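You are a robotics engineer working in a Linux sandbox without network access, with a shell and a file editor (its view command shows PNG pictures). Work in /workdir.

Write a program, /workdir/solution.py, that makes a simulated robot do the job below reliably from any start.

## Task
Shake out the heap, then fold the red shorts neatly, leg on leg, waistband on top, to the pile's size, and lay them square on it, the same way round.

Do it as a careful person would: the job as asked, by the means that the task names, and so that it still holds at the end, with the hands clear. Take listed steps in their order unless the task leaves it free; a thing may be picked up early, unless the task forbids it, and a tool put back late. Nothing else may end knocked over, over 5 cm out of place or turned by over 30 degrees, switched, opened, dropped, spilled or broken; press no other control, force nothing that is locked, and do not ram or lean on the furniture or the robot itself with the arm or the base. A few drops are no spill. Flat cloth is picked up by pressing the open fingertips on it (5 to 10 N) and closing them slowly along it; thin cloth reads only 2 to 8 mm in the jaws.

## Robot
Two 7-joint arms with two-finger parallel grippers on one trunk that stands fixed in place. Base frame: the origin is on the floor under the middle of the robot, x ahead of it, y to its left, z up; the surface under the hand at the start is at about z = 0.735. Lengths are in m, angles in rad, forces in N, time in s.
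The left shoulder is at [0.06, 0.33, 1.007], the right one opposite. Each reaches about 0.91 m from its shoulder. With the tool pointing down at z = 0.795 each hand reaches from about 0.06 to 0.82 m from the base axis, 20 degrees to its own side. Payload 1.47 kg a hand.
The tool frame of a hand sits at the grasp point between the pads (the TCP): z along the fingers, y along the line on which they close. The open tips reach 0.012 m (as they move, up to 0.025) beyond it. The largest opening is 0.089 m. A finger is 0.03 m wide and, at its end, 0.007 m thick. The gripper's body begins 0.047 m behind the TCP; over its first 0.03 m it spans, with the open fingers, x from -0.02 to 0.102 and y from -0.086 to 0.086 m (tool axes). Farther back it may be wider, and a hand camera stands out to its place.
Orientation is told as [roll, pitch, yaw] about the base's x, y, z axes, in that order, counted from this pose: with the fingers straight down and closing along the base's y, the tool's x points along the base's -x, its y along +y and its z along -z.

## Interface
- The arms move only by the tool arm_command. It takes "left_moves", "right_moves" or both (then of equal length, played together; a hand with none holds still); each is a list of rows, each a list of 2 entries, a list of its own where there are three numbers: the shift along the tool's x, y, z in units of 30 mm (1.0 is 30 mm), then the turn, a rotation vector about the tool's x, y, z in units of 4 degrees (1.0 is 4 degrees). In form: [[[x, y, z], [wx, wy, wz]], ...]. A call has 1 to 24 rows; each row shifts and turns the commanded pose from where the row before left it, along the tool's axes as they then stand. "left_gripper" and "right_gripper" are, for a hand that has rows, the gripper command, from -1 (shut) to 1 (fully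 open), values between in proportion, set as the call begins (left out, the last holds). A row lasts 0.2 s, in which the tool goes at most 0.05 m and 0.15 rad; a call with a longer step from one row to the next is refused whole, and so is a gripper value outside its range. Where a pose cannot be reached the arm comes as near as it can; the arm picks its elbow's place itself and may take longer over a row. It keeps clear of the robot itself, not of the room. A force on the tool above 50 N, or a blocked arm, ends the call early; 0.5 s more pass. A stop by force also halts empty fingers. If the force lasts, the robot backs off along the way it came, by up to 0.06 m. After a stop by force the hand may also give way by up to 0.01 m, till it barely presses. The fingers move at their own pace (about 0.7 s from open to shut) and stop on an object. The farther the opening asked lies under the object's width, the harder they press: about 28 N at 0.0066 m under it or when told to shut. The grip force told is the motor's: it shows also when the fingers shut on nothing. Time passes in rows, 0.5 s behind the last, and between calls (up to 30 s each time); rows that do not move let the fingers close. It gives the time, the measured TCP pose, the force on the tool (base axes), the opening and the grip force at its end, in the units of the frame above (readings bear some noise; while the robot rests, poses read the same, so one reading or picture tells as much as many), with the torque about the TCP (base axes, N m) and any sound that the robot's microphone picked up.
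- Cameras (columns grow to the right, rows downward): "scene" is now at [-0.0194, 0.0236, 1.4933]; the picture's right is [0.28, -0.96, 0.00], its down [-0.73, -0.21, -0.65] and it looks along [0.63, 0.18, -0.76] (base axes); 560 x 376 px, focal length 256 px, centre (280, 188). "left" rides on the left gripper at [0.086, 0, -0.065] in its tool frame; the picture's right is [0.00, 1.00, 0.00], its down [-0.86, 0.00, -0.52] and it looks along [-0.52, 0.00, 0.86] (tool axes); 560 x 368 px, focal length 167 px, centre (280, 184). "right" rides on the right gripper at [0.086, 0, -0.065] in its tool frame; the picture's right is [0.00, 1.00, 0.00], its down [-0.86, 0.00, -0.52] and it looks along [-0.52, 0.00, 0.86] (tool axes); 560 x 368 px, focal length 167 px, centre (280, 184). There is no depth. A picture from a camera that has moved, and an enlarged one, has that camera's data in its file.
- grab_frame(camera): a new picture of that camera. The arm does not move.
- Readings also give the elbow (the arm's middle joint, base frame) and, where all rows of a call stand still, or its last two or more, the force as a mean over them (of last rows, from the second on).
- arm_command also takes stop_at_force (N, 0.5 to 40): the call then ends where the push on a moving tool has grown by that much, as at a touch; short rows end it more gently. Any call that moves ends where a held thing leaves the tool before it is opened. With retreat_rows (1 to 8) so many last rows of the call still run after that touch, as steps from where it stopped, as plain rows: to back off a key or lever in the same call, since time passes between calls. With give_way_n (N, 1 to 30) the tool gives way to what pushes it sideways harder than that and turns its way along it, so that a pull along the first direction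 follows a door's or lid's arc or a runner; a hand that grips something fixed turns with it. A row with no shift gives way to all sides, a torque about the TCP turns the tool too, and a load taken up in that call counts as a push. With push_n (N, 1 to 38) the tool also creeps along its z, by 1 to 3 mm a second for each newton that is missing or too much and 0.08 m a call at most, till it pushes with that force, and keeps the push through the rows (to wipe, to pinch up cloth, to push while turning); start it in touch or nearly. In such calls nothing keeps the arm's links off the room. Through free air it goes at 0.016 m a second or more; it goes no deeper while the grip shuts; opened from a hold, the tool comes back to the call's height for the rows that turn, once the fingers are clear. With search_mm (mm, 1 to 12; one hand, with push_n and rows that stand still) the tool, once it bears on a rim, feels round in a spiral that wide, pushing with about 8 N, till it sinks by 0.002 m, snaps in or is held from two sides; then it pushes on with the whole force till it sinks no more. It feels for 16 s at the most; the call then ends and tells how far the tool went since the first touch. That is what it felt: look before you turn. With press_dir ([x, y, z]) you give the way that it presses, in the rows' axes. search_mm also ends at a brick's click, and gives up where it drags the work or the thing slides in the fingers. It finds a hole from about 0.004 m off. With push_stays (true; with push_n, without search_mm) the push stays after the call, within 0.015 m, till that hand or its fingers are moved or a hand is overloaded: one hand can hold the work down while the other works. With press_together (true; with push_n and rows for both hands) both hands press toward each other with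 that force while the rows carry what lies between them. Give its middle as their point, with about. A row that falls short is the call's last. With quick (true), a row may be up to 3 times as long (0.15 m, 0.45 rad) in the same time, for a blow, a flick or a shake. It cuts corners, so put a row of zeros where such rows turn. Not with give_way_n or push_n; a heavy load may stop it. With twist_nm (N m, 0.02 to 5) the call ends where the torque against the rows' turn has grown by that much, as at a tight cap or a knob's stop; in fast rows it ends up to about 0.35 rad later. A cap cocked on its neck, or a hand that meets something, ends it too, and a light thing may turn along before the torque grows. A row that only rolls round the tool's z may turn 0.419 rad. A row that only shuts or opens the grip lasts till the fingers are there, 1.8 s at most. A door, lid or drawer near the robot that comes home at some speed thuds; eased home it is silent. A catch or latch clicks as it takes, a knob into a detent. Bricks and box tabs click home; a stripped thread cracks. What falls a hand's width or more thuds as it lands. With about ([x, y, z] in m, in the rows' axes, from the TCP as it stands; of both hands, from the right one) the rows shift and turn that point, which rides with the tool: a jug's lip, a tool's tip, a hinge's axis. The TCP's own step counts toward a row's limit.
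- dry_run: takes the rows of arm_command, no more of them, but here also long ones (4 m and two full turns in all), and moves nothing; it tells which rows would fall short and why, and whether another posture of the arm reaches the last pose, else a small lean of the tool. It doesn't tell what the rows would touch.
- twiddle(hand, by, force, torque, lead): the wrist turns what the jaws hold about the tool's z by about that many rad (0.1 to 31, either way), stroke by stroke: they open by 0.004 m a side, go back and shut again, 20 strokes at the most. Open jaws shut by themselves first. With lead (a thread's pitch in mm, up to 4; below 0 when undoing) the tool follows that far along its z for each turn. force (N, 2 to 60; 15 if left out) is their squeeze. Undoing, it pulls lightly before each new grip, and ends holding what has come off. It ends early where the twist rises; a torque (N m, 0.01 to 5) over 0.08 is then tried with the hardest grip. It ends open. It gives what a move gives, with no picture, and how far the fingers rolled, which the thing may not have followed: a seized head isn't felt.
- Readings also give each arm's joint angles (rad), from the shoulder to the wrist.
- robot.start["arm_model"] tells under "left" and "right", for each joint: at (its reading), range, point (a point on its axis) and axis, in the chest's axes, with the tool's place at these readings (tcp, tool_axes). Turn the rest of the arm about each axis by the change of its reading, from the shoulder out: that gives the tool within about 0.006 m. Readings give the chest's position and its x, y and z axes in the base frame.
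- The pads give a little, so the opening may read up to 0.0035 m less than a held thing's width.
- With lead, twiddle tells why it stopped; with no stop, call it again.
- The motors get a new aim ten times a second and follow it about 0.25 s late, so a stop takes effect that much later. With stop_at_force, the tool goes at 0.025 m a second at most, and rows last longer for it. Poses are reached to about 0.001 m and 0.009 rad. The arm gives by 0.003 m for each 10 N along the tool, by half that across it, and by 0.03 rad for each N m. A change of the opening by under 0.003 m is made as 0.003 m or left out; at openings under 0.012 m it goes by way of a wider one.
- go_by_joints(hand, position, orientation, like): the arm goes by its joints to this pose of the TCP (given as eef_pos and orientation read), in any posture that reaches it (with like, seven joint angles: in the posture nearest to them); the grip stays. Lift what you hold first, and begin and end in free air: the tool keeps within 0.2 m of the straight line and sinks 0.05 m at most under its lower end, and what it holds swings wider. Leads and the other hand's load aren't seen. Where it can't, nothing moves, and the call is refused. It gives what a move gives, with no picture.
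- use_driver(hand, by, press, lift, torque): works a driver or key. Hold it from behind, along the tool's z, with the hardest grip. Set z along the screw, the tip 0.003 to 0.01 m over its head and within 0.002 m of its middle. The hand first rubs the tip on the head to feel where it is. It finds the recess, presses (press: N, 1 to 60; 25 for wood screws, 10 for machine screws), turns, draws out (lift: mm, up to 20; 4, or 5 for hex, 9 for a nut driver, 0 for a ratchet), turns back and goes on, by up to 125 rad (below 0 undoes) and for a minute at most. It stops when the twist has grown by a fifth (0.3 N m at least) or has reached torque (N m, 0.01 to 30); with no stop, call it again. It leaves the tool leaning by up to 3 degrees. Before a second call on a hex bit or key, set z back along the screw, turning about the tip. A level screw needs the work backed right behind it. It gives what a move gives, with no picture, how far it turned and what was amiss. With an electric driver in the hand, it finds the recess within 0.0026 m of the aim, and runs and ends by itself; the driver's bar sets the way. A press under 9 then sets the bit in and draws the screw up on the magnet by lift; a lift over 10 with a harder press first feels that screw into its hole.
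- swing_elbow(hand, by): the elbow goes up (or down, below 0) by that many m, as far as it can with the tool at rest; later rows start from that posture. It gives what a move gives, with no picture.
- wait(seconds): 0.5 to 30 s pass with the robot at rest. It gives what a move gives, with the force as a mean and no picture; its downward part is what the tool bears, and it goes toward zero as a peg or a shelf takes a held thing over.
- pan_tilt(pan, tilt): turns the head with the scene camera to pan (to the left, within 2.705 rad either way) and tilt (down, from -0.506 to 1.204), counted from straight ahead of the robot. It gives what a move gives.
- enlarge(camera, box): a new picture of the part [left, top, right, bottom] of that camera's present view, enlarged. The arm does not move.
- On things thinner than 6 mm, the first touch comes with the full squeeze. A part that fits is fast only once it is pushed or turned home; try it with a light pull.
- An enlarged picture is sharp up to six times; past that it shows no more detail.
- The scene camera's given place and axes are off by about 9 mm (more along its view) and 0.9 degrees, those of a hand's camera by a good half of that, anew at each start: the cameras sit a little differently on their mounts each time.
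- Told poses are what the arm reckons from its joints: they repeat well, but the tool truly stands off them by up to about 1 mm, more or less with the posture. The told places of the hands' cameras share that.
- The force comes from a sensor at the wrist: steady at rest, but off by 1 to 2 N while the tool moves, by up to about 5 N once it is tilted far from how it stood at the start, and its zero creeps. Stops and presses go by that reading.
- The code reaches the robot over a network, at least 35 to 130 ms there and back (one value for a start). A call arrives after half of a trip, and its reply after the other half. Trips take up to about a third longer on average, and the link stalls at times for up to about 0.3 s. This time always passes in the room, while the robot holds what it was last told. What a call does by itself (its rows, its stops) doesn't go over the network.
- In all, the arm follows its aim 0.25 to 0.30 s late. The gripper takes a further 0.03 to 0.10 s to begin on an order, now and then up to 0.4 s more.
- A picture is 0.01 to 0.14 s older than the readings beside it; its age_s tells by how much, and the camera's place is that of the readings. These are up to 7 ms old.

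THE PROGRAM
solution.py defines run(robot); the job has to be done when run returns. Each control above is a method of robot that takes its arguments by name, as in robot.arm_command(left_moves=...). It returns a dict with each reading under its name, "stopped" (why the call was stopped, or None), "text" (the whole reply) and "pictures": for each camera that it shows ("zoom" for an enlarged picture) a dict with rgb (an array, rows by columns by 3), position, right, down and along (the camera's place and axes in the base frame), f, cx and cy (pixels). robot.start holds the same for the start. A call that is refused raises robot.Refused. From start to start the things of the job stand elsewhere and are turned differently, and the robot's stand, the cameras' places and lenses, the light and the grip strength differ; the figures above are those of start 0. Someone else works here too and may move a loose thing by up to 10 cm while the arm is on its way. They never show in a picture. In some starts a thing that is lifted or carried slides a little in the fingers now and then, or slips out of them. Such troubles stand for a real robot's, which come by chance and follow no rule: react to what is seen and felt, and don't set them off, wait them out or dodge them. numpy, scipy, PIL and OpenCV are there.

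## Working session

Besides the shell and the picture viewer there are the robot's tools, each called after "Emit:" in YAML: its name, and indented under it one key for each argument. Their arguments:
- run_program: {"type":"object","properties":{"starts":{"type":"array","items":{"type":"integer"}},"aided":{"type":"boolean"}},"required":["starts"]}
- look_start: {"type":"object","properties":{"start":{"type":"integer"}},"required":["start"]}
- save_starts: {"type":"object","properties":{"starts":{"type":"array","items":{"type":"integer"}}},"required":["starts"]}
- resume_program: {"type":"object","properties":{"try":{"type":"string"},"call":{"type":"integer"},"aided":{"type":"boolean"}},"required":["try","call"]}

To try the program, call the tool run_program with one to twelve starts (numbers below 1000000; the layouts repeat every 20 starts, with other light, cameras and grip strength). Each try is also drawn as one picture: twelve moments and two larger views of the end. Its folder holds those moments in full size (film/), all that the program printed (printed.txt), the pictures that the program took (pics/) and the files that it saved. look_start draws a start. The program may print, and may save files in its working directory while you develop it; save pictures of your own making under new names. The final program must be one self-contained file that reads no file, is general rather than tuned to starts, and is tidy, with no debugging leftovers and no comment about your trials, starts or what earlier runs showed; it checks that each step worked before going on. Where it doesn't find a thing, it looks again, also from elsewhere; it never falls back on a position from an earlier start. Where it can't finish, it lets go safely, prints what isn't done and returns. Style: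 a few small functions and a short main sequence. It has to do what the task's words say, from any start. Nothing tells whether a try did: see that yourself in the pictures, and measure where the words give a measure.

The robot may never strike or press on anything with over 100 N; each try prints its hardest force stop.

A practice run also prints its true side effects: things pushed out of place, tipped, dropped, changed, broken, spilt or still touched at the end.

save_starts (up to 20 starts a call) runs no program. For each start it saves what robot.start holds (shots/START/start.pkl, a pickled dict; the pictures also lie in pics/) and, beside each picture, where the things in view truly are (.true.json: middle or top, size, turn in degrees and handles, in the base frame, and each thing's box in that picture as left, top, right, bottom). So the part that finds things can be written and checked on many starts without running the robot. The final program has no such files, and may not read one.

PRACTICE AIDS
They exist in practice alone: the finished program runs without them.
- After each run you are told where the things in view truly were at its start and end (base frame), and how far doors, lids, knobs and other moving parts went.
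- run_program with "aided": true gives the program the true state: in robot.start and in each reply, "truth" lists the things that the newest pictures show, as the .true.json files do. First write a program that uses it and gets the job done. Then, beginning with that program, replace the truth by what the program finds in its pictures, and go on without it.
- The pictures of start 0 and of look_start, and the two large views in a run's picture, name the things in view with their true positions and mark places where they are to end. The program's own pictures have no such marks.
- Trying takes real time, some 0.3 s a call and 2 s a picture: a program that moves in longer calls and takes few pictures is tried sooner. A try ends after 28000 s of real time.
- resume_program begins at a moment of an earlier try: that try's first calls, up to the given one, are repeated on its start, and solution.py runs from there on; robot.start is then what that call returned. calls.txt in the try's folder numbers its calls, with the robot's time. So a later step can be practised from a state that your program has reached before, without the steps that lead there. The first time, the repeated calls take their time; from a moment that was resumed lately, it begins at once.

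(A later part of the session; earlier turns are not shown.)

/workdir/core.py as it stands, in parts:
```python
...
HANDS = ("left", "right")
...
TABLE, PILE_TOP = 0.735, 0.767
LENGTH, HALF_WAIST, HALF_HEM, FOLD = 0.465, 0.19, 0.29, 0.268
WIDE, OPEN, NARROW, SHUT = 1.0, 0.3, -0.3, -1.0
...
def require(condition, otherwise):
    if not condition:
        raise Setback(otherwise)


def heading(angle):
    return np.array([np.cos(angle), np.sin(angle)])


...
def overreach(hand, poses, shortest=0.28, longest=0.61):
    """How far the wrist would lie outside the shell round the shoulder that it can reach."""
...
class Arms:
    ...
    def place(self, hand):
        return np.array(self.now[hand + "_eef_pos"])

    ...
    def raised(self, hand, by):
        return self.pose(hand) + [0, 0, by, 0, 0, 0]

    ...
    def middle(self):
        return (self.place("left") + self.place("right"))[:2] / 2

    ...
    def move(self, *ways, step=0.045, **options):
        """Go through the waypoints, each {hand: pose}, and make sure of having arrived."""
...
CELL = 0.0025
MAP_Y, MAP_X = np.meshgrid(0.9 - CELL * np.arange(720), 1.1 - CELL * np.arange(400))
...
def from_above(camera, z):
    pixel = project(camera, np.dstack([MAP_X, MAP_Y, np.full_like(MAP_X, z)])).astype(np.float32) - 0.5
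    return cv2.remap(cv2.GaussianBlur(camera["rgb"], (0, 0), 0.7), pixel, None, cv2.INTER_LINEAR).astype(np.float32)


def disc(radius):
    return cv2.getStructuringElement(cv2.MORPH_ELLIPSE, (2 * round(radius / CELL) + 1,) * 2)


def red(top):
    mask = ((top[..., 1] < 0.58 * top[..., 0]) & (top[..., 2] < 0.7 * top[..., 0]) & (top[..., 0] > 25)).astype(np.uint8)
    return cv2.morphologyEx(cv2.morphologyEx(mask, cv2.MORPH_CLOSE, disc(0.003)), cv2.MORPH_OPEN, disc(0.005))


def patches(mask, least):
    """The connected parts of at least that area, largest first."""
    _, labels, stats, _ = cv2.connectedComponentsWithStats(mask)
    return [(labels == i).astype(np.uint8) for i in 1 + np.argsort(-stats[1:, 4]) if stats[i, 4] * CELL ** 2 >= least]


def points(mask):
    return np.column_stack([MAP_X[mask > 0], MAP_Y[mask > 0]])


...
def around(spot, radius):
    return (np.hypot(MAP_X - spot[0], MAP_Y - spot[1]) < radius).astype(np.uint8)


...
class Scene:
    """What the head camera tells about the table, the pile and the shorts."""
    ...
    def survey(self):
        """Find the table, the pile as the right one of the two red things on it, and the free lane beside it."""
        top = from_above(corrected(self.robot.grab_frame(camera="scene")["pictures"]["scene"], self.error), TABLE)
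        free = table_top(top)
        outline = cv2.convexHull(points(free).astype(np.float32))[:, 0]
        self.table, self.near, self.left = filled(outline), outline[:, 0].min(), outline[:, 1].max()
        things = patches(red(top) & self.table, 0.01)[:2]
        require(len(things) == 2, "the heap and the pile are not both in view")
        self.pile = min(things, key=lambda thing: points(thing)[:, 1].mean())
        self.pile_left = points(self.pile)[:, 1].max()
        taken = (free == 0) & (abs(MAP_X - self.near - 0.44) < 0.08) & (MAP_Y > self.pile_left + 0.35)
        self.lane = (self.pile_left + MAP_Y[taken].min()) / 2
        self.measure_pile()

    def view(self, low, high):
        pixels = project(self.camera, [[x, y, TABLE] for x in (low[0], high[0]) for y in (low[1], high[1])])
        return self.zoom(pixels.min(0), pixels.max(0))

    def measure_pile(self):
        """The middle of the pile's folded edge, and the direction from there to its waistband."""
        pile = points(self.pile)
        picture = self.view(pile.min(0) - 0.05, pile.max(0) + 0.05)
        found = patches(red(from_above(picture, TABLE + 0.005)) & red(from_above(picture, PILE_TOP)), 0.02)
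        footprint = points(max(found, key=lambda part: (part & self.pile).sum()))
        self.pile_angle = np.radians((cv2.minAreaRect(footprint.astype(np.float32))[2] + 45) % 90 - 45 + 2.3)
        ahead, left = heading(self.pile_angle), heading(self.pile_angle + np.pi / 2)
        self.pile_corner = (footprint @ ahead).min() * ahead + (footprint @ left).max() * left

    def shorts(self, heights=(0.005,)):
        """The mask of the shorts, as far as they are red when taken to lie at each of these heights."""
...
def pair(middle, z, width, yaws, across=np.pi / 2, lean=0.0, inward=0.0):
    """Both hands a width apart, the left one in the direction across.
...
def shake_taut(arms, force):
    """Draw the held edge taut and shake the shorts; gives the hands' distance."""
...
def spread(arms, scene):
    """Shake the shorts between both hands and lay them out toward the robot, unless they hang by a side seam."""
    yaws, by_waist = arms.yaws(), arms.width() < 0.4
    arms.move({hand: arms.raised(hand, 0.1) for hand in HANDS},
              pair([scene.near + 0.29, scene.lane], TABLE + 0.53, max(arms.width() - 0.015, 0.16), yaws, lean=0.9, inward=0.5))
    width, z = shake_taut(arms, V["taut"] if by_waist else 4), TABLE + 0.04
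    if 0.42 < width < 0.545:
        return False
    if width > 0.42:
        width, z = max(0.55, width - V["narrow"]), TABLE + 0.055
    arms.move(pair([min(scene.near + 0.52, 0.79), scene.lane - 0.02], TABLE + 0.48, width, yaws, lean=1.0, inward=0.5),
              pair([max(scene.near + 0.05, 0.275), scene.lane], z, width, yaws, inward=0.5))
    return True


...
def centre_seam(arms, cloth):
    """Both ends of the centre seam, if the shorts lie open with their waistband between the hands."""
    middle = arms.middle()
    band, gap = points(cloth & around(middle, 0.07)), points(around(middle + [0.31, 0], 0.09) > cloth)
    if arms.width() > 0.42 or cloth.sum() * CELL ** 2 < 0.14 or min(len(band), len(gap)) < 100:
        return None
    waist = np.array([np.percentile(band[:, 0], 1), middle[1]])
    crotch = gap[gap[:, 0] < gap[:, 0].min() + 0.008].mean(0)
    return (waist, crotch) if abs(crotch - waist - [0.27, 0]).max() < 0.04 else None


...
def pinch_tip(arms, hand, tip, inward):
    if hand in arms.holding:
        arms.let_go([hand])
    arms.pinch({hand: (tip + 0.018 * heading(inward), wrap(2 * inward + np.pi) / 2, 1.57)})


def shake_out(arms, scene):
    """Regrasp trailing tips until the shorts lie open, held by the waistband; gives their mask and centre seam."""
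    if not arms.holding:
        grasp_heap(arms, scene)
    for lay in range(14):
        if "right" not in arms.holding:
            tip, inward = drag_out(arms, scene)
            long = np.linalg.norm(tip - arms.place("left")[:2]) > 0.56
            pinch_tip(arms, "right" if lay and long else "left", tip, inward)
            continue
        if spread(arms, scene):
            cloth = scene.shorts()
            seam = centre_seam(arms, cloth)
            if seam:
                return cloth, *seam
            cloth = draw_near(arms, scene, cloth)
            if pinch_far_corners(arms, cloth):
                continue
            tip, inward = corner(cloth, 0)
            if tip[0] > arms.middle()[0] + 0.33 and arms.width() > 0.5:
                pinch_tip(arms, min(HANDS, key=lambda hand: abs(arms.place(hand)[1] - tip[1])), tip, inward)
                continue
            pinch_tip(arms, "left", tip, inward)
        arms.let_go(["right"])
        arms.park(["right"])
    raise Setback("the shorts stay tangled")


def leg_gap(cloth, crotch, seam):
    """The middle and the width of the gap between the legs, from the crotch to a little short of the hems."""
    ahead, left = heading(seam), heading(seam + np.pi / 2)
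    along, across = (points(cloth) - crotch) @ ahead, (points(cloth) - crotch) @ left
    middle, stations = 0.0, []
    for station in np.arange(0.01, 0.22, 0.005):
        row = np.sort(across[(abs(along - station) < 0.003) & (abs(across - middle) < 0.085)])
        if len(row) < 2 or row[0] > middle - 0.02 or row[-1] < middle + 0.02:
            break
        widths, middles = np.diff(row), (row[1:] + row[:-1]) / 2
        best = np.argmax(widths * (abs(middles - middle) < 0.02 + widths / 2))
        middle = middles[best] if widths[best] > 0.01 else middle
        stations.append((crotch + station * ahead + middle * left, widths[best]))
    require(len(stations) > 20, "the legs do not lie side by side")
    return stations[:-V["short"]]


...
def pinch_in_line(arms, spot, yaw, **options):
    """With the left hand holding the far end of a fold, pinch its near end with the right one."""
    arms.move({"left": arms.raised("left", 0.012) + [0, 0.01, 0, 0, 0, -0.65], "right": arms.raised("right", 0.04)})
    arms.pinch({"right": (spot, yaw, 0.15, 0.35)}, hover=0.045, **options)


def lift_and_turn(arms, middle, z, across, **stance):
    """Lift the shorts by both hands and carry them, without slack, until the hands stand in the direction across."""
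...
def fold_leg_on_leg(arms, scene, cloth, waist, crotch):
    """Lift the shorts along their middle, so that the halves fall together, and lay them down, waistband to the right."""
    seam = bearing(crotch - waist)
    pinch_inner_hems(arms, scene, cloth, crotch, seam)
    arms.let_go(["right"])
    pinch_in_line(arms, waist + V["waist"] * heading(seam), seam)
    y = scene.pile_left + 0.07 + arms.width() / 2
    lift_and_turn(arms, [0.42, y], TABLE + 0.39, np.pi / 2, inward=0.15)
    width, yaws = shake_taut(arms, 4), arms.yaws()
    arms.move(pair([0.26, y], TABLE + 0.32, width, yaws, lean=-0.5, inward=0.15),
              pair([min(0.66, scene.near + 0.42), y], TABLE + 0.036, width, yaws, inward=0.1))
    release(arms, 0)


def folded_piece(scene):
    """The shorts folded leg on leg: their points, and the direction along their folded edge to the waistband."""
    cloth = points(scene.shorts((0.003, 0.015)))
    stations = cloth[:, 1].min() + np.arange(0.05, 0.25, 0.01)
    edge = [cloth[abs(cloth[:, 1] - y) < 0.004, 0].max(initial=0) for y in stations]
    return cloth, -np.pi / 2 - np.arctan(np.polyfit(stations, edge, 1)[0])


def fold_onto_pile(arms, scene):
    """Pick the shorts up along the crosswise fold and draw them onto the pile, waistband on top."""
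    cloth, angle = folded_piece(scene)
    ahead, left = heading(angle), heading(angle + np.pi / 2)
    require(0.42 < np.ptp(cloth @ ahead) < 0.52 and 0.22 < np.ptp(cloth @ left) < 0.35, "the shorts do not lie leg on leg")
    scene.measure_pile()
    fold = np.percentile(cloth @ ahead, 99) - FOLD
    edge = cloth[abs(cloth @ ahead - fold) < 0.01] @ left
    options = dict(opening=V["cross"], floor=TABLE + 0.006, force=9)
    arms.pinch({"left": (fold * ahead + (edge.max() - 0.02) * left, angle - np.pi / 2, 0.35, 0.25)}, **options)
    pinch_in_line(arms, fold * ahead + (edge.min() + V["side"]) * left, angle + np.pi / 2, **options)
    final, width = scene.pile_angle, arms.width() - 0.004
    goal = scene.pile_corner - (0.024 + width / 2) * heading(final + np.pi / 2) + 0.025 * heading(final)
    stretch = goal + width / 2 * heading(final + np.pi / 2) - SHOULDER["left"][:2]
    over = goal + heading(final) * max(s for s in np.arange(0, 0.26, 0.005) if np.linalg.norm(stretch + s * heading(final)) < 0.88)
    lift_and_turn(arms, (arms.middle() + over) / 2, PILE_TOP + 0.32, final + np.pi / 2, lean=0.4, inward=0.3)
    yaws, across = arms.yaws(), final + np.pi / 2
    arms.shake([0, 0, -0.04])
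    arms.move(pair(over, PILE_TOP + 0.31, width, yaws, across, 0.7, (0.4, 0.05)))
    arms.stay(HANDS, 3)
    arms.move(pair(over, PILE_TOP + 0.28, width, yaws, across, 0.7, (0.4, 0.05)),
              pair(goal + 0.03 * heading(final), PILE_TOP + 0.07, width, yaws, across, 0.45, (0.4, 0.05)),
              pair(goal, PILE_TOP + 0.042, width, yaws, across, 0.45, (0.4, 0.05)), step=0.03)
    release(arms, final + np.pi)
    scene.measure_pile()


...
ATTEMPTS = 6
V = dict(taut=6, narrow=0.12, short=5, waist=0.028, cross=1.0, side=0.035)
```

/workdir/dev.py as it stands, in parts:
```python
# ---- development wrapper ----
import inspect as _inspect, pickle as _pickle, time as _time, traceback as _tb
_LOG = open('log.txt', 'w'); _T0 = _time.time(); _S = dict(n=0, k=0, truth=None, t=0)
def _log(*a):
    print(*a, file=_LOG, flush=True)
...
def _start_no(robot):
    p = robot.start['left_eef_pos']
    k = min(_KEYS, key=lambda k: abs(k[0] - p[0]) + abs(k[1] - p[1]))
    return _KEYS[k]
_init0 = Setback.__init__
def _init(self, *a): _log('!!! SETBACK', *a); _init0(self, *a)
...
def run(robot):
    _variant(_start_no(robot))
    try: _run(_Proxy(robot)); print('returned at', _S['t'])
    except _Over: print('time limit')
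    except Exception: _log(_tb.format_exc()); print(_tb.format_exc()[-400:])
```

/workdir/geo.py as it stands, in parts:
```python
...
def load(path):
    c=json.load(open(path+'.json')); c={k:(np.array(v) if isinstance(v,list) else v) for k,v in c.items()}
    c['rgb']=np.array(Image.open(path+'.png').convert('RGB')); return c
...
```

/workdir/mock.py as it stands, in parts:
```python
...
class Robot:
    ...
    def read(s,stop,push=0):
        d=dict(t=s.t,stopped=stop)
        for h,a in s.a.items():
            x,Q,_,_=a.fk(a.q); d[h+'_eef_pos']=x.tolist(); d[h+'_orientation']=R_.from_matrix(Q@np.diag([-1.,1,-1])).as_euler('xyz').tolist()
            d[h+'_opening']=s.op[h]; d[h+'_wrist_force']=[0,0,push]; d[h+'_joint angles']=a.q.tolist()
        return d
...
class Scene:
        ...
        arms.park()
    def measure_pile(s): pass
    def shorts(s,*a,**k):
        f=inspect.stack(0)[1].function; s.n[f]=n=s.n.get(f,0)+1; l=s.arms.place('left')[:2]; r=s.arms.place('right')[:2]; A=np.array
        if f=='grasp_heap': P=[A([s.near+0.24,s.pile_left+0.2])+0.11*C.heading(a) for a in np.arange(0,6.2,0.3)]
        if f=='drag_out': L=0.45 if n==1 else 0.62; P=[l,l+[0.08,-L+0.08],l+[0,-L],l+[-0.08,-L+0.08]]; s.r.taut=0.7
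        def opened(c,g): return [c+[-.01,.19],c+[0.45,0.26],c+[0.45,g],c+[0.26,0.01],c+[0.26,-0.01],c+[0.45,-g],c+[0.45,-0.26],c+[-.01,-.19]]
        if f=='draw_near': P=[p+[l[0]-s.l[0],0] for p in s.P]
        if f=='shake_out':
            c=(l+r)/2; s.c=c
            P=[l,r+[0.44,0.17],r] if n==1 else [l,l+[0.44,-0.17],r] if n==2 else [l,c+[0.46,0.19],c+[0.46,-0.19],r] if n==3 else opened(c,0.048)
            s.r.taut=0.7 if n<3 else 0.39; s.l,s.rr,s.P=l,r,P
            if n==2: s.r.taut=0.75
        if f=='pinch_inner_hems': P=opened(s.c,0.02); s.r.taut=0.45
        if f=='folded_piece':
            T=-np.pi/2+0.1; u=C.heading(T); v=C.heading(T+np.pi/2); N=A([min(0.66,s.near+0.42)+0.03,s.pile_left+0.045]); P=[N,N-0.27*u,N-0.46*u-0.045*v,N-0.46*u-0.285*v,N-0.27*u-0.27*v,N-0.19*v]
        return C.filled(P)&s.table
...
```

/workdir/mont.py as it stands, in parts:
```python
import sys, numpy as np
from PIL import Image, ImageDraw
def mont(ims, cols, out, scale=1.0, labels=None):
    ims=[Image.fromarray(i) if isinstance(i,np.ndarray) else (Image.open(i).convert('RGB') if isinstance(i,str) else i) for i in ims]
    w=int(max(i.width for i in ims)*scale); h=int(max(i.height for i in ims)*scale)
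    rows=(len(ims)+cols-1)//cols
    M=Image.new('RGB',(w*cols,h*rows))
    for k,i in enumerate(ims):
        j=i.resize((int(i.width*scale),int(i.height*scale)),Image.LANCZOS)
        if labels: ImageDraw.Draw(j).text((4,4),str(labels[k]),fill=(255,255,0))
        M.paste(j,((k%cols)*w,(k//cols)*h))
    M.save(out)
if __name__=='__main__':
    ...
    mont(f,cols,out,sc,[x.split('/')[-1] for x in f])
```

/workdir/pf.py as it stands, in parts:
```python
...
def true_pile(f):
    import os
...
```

```bash
cd /workdir && python3 - <<'E'
s=open('core.py').read()
def rep(a,b):
    global s
    assert s.count(a)==1,(s.count(a),a); s=s.replace(a,b)
rep("0.465, 0.19, 0.29, 0.268","0.465, 0.19, 0.29, 0.265")
rep('''        self.pile_left = points(self.pile)[:, 1].max()
        taken = (free == 0) & (abs(MAP_X - self.near - 0.44) < 0.08) & (MAP_Y > self.pile_left + 0.35)
        self.lane = (self.pile_left + MAP_Y[taken].min()) / 2
        self.measure_pile()
''','''        self.measure_pile()
        taken = (free == 0) & (abs(MAP_X - self.near - 0.44) < 0.08) & (MAP_Y > self.pile_left + 0.35)
        self.lane = (self.pile_left + MAP_Y[taken].min()) / 2
''')
rep('''        """The middle of the pile's folded edge, and the direction from there to its waistband."""
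        pile = points(self.pile)
        picture = self.view(pile.min(0) - 0.05, pile.max(0) + 0.05)
        found = patches(red(from_above(picture, TABLE + 0.005)) & red(from_above(picture, PILE_TOP)), 0.02)
        footprint = points(max(found, key=lambda part: (part & self.pile).sum()))
        self.pile_angle = np.radians((cv2.minAreaRect(footprint.astype(np.float32))[2] + 45) % 90 - 45 + 2.3)
        ahead, left = heading(self.pile_angle), heading(self.pile_angle + np.pi / 2)
        self.pile_corner = (footprint @ ahead).min() * ahead + (footprint @ left).max() * left
''','''        """Note the pile's near left corner and the direction to its waistband, if it is seen whole and by itself."""
        pile = points(self.pile)
        picture = self.view(pile.min(0) - 0.11, pile.max(0) + 0.11)
        outline = red(from_above(picture, TABLE + 0.005))
        for part in patches(outline & red(from_above(picture, PILE_TOP)), 0.05):
            footprint = points(part)
            _, sides, turn = cv2.minAreaRect(footprint.astype(np.float32))
            if (part & self.pile).any() and 0.24 < min(sides) < 0.29 < max(sides) < 0.34:
                self.pile, self.pile_left = outline & cv2.dilate(part, disc(0.045)), footprint[:, 1].max()
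                self.pile_angle = np.radians((turn + 45) % 90 - 45 + 2.3)
                ahead, left = heading(self.pile_angle), heading(self.pile_angle + np.pi / 2)
                self.pile_corner = (footprint @ ahead).min() * ahead + (footprint @ left).max() * left
                return True
        return False
''')
rep('''    yaws, by_waist = arms.yaws(), arms.width() < 0.4
    arms.move({hand: arms.raised(hand, 0.1) for hand in HANDS},
              pair([scene.near + 0.29, scene.lane], TABLE + 0.53, max(arms.width() - 0.015, 0.16), yaws, lean=0.9, inward=0.5))
    width, z = shake_taut(arms, V["taut"] if by_waist else 4), TABLE + 0.04
    if 0.42 < width < 0.545:
        return False
    if width > 0.42:
        width, z = max(0.55, width - V["narrow"]), TABLE + 0.055
    arms.move(pair([min(scene.near + 0.52, 0.79), scene.lane - 0.02], TABLE + 0.48, width, yaws, lean=1.0, inward=0.5),
              pair([max(scene.near + 0.05, 0.275), scene.lane], z, width, yaws, inward=0.5))
''','''    yaws, by_waist = arms.yaws(), arms.width() < 0.4
    arms.move({hand: arms.raised(hand, 0.1) for hand in HANDS},
              pair([scene.near + 0.29, scene.lane], TABLE + 0.53, max(arms.width() - 0.015, 0.16), yaws, lean=0.9, inward=0.5))
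    width = shake_taut(arms, 5 if by_waist else 4)
    if 0.42 < width < 0.545:
        return False
    y, z = max(scene.pile_left + 0.21, min(scene.lane - 0.02, 0.21)), TABLE + 0.04
    if width > 0.42:
        width, y, z = max(0.55, width - 0.12), scene.lane, TABLE + 0.055
    arms.move(pair([min(scene.near + 0.52, 0.79), min(y, scene.lane - 0.02)], TABLE + 0.48, width, yaws, lean=1.0, inward=0.5),
              pair([max(scene.near + 0.05, 0.275), y], z, width, yaws, inward=0.5))
''')
rep('''    return (waist, crotch) if abs(crotch - waist - [0.27, 0]).max() < 0.04 else None''','''    return (waist, crotch) if abs(crotch - waist - [0.245, 0]).max() < 0.04 else None''')
rep("cloth.sum() * CELL ** 2 < 0.14 or","cloth.sum() * CELL ** 2 < 0.135 or")
rep('''    for lay in range(14):
        if "right" not in arms.holding:
''','''    swapped = None
    for lay in range(16):
        if "right" not in arms.holding:
''')
rep('''            if tip[0] > arms.middle()[0] + 0.33 and arms.width() > 0.5:
                pinch_tip(arms, min(HANDS, key=lambda hand: abs(arms.place(hand)[1] - tip[1])), tip, inward)
                continue
            pinch_tip(arms, "left", tip, inward)
''','''            if tip[0] < arms.middle()[0] + 0.33 or arms.width() < 0.5:
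                pinch_tip(arms, "left", tip, inward)
            elif swapped != lay - 1:
                pinch_tip(arms, min(HANDS, key=lambda hand: abs(arms.place(hand)[1] - tip[1])), tip, inward)
                swapped = lay
                continue
''')
rep('''    return stations[:-V["short"]]''','''    return stations[:-6]''')
rep('''    pinch_in_line(arms, waist + V["waist"] * heading(seam), seam)
    y = scene.pile_left + 0.07 + arms.width() / 2
    lift_and_turn(arms, [0.42, y], TABLE + 0.39, np.pi / 2, inward=0.15)
    width, yaws = shake_taut(arms, 4), arms.yaws()
    arms.move(pair([0.26, y], TABLE + 0.32, width, yaws, lean=-0.5, inward=0.15),
              pair([min(0.66, scene.near + 0.42), y], TABLE + 0.036, width, yaws, inward=0.1))
''','''    band = points(scene.shorts() & around(waist, 0.06)) - waist
    require(len(band) > 100, "the waistband is not in view")
    edge = np.percentile(band[abs(band @ heading(seam + np.pi / 2)) < 0.03] @ heading(seam), 1)
    pinch_in_line(arms, waist + (edge + V["waist"]) * heading(seam), seam)
    x, y = min(0.66, scene.near + 0.38), scene.pile_left + 0.115 + arms.width() / 2
    lift_and_turn(arms, [0.42, y], TABLE + 0.39, np.pi / 2, inward=0.15)
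    width, yaws = shake_taut(arms, 4), arms.yaws()
    arms.move(pair([max(0.22, x - 0.4), y], TABLE + 0.32, width, yaws, lean=-0.5, inward=0.15),
              pair([x, y], TABLE + 0.036, width, yaws, inward=0.1))
''')
rep('''    scene.measure_pile()
    fold = np.percentile(cloth @ ahead, 99) - FOLD
''','''    scene.measure_pile()
    angle -= V["skew"]
    ahead, left = heading(angle), heading(angle + np.pi / 2)
    fold = np.percentile(cloth @ ahead, 99) - FOLD
''')
rep('''V = dict(taut=6, narrow=0.12, short=5, waist=0.028, cross=1.0, side=0.035)''','''V = dict(waist=0.06, cross=0.4, side=0.022, skew=0.18)''')
rep("    final, width = scene.pile_angle, arms.width() - 0.004\n","    final, width = scene.pile_angle, arms.width() + 0.002\n")
open('core.py','w').write(s)
E
cat > t_pile.py <<'E'
import glob,pickle,numpy as np,core as C,cv2,sys
from pf import true_pile
for f in sorted(glob.glob('runs/01[1-9]*/look01_pile.pkl')):
    d=pickle.load(open(f,'rb')); cam=d['cam']; sc=C.Scene.__new__(C.Scene); sc.pile=np.unpackbits(d['scene']['pile'])[:400*720].reshape(400,720); sc.view=lambda a,b:cam
    part=C.patches(C.red(C.from_above(cam,C.TABLE+0.005))&C.red(C.from_above(cam,C.PILE_TOP)),0.05)
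    ok=sc.measure_pile(); o,a=true_pile(f)
    print(f[5:17],ok,[np.round(sorted(cv2.minAreaRect(C.points(p).astype(np.float32))[1]),3) for p in part],*([round(sc.pile_left-d['scene']['pile_left'],3),np.round([(sc.pile_corner-o)@C.heading(a),(sc.pile_corner-o)@C.heading(a+np.pi/2)],3),round(np.degrees(sc.pile_angle-a),1)] if ok else []))
E
python3 t_pile.py
```

```text
011_start0/l True [array([0.259, 0.303])] 0.0 [0.008 0.004] -0.7
011_start1/l True [array([0.257, 0.302])] 0.0 [0.007 0.005] -0.8
011_start14/ True [array([0.255, 0.297])] 0.005 [0.001 0.005] 0.3
011_start16/ True [array([0.258, 0.305])] 0.002 [0.005 0.005] -0.1
011_start2/l True [array([0.258, 0.306])] 0.002 [-0.002  0.005] 1.0
011_start3/l True [array([0.257, 0.306])] 0.003 [0.008 0.007] -1.2
011_start4/l True [array([0.257, 0.302])] 0.005 [0.007 0.006] -0.6
011_start5/l True [array([0.256, 0.301])] 0.005 [0.004 0.003] 0.1
011_start6/l True [array([0.258, 0.301])] -0.002 [0.002 0.005] 0.3
011_start7/l True [array([0.258, 0.302])] 0.008 [0.005 0.006] -0.3
011_start8/l True [array([0.258, 0.305])] 0.002 [0.013 0.008] -1.7
011_start9/l True [array([0.256, 0.302])] 0.002 [0.004 0.005] -0.1
012_start0/l True [array([0.258, 0.303])] 0.0 [0.008 0.004] -0.6
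012_start1/l True [array([0.257, 0.301])] 0.0 [0.004 0.004] 0.1
012_start14/ True [array([0.255, 0.297])] 0.005 [0.003 0.005] 0.3
012_start16/ True [array([0.257, 0.305])] 0.005 [0.008 0.007] -0.8
012_start2/l True [array([0.258, 0.305])] 0.002 [0.001 0.01 ] 0.0
012_start3/l True [array([0.258, 0.304])] 0.0 [0.003 0.006] -0.0
012_start4/l True [array([0.257, 0.304])] 0.005 [0.01  0.005] -1.2
012_start5/l True [array([0.255, 0.302])] 0.005 [0.006 0.004] -0.4
012_start6/l True [array([0.257, 0.302])] -0.002 [0.005 0.004] -0.4
012_start7/l True [array([0.259, 0.303])] 0.005 [0.005 0.005] -0.4
012_start8/l True [array([0.258, 0.304])] 0.002 [0.007 0.006] -0.3
012_start9/l True [array([0.255, 0.302])] 0.005 [0.005 0.006] -0.3
```

```bash
cd /workdir && python3 - <<'E'
s=open('mock.py').read()
s=s.replace("if f=='pinch_inner_hems':","if f in('pinch_inner_hems','fold_leg_on_leg'):").replace("c+[0.26,0.01],c+[0.26,-0.01]","c+[0.245,0.01],c+[0.245,-0.01]")
s=s.replace("N=A([min(0.66,s.near+0.42)+0.03,s.pile_left+0.045])","N=A([min(0.66,s.near+0.38)+0.03,s.pile_left+0.055])").replace("T=-np.pi/2+0.1","T=-np.pi/2+0.04")
s=s.replace("def measure_pile(s): pass","def measure_pile(s): return True")
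open('mock.py','w').write(s)
s=open('core.py').read()
s=s.replace('''        self.measure_pile()
        taken''','''        require(self.measure_pile(), "the pile cannot be made out")
        taken''')
open('core.py','w').write(s)
s=open('dev.py').read()
s=s.replace("_variant(_start_no(robot))","_variant(int(_re.search(r'start(\\d+)', _os.getcwd()).group(1)))").replace("import inspect as _inspect,","import os as _os, re as _re, inspect as _inspect,")
i=s.index("_KEYS = "); j=s.index("_init0 =")
s=s[:i]+s[j:]
open('dev.py','w').write(s)
E
cat > variant.py <<'E'
def _variant(n):
    k = [3, 7, 14, 2, 6, 16, 1, 10, 11, 12, 13, 17].index(n)
    V.update(skew=[0.15, 0.21][k % 2], side=[0.018, 0.026][k // 2 % 2])
    _log('variant', n, V)
E
(python3 mock.py 0 1 2 3 4 5 6 7 8 9 > m0.txt 2>&1 &  python3 mock.py 10 11 12 13 14 15 16 17 18 19 > m1.txt 2>&1; wait); cat m0.txt m1.txt | cut -c1-260
```

```text
0 done 236
1 done 237
Starting over: the cloth lies out of reach
2 done 189
3 done 236
4 done 243
5 done 240
Starting over: the cloth lies out of reach
6 done 193
7 BAD 164.6 pinch_inner_hems/pinch/gather {'err': 0.0, 'arm': 0.244, 'body': 0.169, 'low': 0.043, 'wall': 0.057, 'dq': 0.165} l[0.7, 0.03, 0.77, -0.0, 0.05, -0.0] q[0.5, 1.0, -0.0, 1.0, -0.0, 1.0, 0.5]
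7 BAD 171.4 fold_leg_on_leg/pinch_in_line {'err': 0.0, 'arm': 0.261, 'body': 0.169, 'low': 0.04, 'wall': 0.057, 'dq': 0.133} l[0.7, 0.04, 0.78, -0.0, 0.05, -0.65] q[0.1, 0.9, 0.3, 1.4, 0.6, 0.7, -0.2] r[0.28, -0.15, 0.82, 1.57, -0.49, 0.25] q[0.4, -0.1, -0.0, 
7 BAD 176.6 pinch_in_line/pinch/gather {'err': 0.0, 'arm': 0.172, 'body': 0.165, 'low': 0.04, 'wall': 0.057, 'dq': 0.19} r[0.32, 0.03, 0.77, -0.0, 0.35, -0.0] q[1.0, 0.2, -0.1, 2.4, -0.8, 0.4, 1.8]
7 BAD 185.2 fold_leg_on_leg/lift_and_turn {'err': 0.0, 'arm': 0.191, 'body': 0.184, 'low': 0.047, 'wall': 0.057, 'dq': 0.288} l[0.42, 0.27, 1.13, 1.54, -0.0, -0.15] q[0.0, -0.4, 0.0, 2.0, 0.2, 1.5, 1.6] r[0.42, -0.1, 1.12, 1.54, 0.0, 0.15] q[0.6, -0.2, -0.1, 1
7 done 240
Starting over: the cloth lies out of reach
8 done 192
9 done 234
10 done 241
11 done 236
12 BAD 232.6 fold_onto_pile {'err': 0.006, 'arm': 0.076, 'body': 0.16, 'low': 0.079, 'wall': 0.16, 'dq': 0.194} l[0.44, -0.28, 0.81, -1.09, 0.56, -0.22] q[1.2, 0.8, -0.2, 1.5, -0.7, 0.4, 0.6] r[0.53, -0.51, 0.81, 1.86, 0.41, 0.2] q[-0.7, 0.3, 0.2, 2.3, 0.8, 0.
12 BAD 234.4 fold_onto_pile/release {'err': 0.013, 'arm': 0.076, 'body': 0.118, 'low': 0.087, 'wall': 0.416, 'dq': 0.188} l[0.4, -0.29, 0.86, -1.09, 0.56, -0.22] q[1.3, 0.7, -0.1, 1.6, -0.7, 0.6, 0.6] r[0.48, -0.52, 0.86, 1.85, 0.41, 0.2] q[-0.7, 0.0, 0.2, 2.4
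12 done 239
13 BAD 230.0 fold_onto_pile {'err': 0.007, 'arm': 0.078, 'body': 0.135, 'low': 0.08, 'wall': 0.192, 'dq': 0.106} l[0.4, -0.25, 0.81, -1.0, 0.56, -0.21] q[1.2, 0.7, -0.2, 1.7, -0.8, 0.4, 0.8] r[0.49, -0.48, 0.81, 1.87, 0.36, 0.22] q[-0.5, 0.1, 0.1, 2.4, 0.9, 0.
13 BAD 231.8 fold_onto_pile/release {'err': 0.014, 'arm': 0.08, 'body': 0.096, 'low': 0.088, 'wall': 0.442, 'dq': 0.146} l[0.36, -0.26, 0.86, -1.0, 0.56, -0.21] q[1.3, 0.6, -0.1, 1.7, -0.8, 0.6, 0.8] r[0.44, -0.49, 0.86, 1.87, 0.36, 0.22] q[-0.5, -0.1, 0.0, 2.
13 done 237
14 done 240
15 done 237
Starting over: the cloth lies out of reach
16 done 192
17 done 235
18 done 239
19 done 235
```

```bash
cd /workdir && python3 - <<'E'
import numpy as np,core as C
for x in (0.32,0.36,0.40,0.44):
    out=[]
    for yaw in (-0.15,0,0.15,0.3):
        for lean in (0.35,0.55):
            ys=np.arange(0,0.5,0.005); P=np.array([[x,y,0.765,yaw,*(lean*C.heading(yaw))] for y in ys])
            out.append(f"{yaw}/{lean}:{ys[C.overreach('right',P,0.215,0.628)==0].max():.3f}")
    print(x,*out)
E
grep -h "fold_onto_pile\|pinch_in_line/pinch/gather/stay" runs/012_start6/log.txt | grep "^#" | sed -n 4,12p | cut -c1-260; grep -h "^#" runs/012_start16/log.txt | tail -5 | cut -c1-260
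```

```text
0.32 -0.15/0.35:0.335 -0.15/0.55:0.340 0/0.35:0.350 0/0.55:0.360 0.15/0.35:0.360 0.15/0.55:0.375 0.3/0.35:0.370 0.3/0.55:0.390
0.36 -0.15/0.35:0.325 -0.15/0.55:0.330 0/0.35:0.335 0/0.55:0.350 0.15/0.35:0.350 0.15/0.55:0.365 0.3/0.35:0.360 0.3/0.55:0.380
0.4 -0.15/0.35:0.310 -0.15/0.55:0.320 0/0.35:0.325 0/0.55:0.335 0.15/0.35:0.335 0.15/0.55:0.355 0.3/0.35:0.345 0.3/0.55:0.370
0.44 -0.15/0.35:0.295 -0.15/0.55:0.305 0/0.35:0.305 0/0.55:0.320 0.15/0.35:0.315 0.15/0.55:0.340 0.3/0.35:0.325 0.3/0.55:0.355
#121 [fold_onto_pile/pinch/gather/move] t=245.2 w=2487 l:[0.682, 0.288, 0.778, -2.863, -0.237, -0.072] F=[0.3, 0.3, 1.2] op=0.0619 r:[0.397, -0.628, 1.022, -0.002, 0.002, -0.0] F=[0.0, -0.3, 0.4] op=0.0575 
#125 [fold_onto_pile/pinch_in_line/move] t=252.3 w=2607 l:[0.677, 0.297, 0.771, -2.863, -0.248, -0.722] F=[0.4, 1.4, 0.1] op=0.0065 r:[0.397, -0.628, 1.061, -0.002, 0.002, -0.0] F=[0.3, -0.2, 0.0] op=0.0571 
#130 [fold_onto_pile/pinch_in_line/_snap] enlarge
#131 [fold_onto_pile/lift_and_turn/move] t=274.0 w=2967 l:[0.63, 0.265, 1.08, -1.337, 0.253, -0.389] F=[0.9, -0.3, -0.4] op=0.0061 r:[0.623, 0.071, 1.071, 1.486, 0.382, 0.314] F=[0.0, 0.3, -0.5] op=0.0051 
#132 [fold_onto_pile/lift_and_turn/move] t=275.7 w=2992 l:[0.618, 0.248, 1.087, -1.116, 0.445, -0.227] F=[0.8, -0.8, -0.4] op=0.0061 r:[0.652, 0.05, 1.088, 1.701, 0.348, 0.363] F=[-0.3, 0.7, 0.2] op=0.0051 
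#133 [fold_onto_pile/shake] t=278.0 w=3024 l:[0.618, 0.248, 1.087, -1.117, 0.448, -0.224] F=[0.6, -1.0, -0.4] op=0.0061 r:[0.651, 0.05, 1.088, 1.705, 0.345, 0.362] F=[0.3, 0.4, 0.1] op=0.0051 
#134 [fold_onto_pile/_snap] enlarge
#135 [fold_onto_pile/move] t=279.6 w=3049 l:[0.678, 0.1, 1.077, -1.114, 0.758, -0.274] F=[0.5, -1.3, 0.4] op=0.0061 r:[0.711, -0.097, 1.077, 1.703, 0.68, 0.171] F=[-0.5, 0.3, -0.6] op=0.0051 
#136 [fold_onto_pile/stay] t=280.8 w=3065 l:[0.678, 0.099, 1.077, -1.116, 0.757, -0.275] F=[0.7, -1.3, 0.4] op=0.0061 r:[0.712, -0.098, 1.076, 1.701, 0.678, 0.169] F=[-0.2, 0.1, -0.1] op=0.0051 
#126 [pinch/gather/stay] t=280.1 w=3265 l:[0.654, 0.291, 0.766, -2.854, -0.229, -0.061] F=[-1.4, 3.6, 10.7] op=0.0305 r:[0.4, -0.63, 1.018, 0.002, 0.007, 0.002] F=[0.2, -0.2, -0.1] op=0.0571 
#127 [pinch/gather/stay] t=281.5 w=3289 l:[0.655, 0.288, 0.767, -2.863, -0.233, -0.072] F=[-0.1, 0.6, 10.4] op=0.0084 r:[0.4, -0.63, 1.018, 0.002, 0.007, 0.002] F=[0.1, -0.3, 0.0] op=0.0571 
#128 [fold_onto_pile/pinch_in_line/move] t=283.3 w=3322 l:[0.652, 0.298, 0.774, -2.864, -0.238, -0.716] F=[-1.0, 0.3, -0.3] op=0.0067 r:[0.4, -0.631, 1.058, 0.002, 0.007, 0.0] F=[0.2, -0.2, -0.5] op=0.0571 
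#129 [pinch_in_line/pinch/gather/move] t=289.9 w=3404 l:[0.652, 0.298, 0.773, -2.863, -0.239, -0.717] F=[-0.6, 0.2, -0.4] op=0.0067 r:[0.482, 0.278, 0.778, 0.066, 0.345, 0.027] F=[-0.1, -0.3, 0.0] op=0.0888 
#130 [pinch/gather/stay] t=291.7 w=3425 l:[0.652, 0.298, 0.773, -2.862, -0.239, -0.717] F=[-0.4, 0.2, -0.4] op=0.0067 r:[0.489, 0.278, 0.76, 0.066, 0.345, 0.025] F=[-0.5, -0.3, 2.2] op=0.0888 
```

```bash
cd /workdir && python3 - <<'E'
import glob,pickle,numpy as np,core as C
for f in sorted(glob.glob('runs/01[12]*/look*folded_piece.pkl')):
    d=pickle.load(open(f,'rb')); cloth=C.points(np.unpackbits(d['mask'])[:400*720].reshape(400,720))
    def fit(a,b):
        st=cloth[:,1].min()+np.arange(a,b,0.01); e=np.array([cloth[abs(cloth[:,1]-y)<0.004,0].max(initial=0) for y in st]); p=np.polyfit(st,e,1)
        return -np.arctan(p[0]), (e-np.polyval(p,st))
    a,_=fit(0.05,0.25); b,r=fit(0.03,0.43)
    print(f[5:17],f"old {a:.3f} whole {b:.3f} len {np.ptp(cloth[:,1]):.3f} wid {np.ptp(cloth[:,0]):.3f} area {len(cloth)*C.CELL**2:.4f}",(r[::2]*1000).round().astype(int).tolist())
E
```

```text
012_start14/ old -0.079 whole 0.038 len 0.470 wid 0.290 area 0.1126 [0, -2, -11, -8, -2, 1, 5, 5, 9, 9, 10, 8, 4, 0, -2, -4, -5, -4, -4, -3]
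012_start16/ old 0.068 whole 0.002 len 0.500 wid 0.272 area 0.1062 [5, 7, 5, 2, 0, 0, -5, -3, -3, -5, -5, -5, -2, -2, 0, 0, 0, 0, 3, 8]
012_start3/l old 0.013 whole 0.061 len 0.475 wid 0.288 area 0.1118 [4, 2, 1, -5, -9, -5, -2, 2, 3, 5, 6, 10, 8, -6, -7, -6, -4, -1, 1, 2]
012_start6/l old -0.038 whole 0.023 len 0.500 wid 0.285 area 0.1158 [-5, -2, -4, -4, -3, 0, 0, 1, 4, 4, 7, 8, 10, 6, -1, -6, -8, -7, -4, -1]
012_start7/l old 0.052 whole 0.012 len 0.487 wid 0.273 area 0.1099 [1, 1, 2, 4, 5, 2, 0, 0, -2, -2, -4, -4, -6, -6, -8, -8, -5, 3, 8, 13]
```

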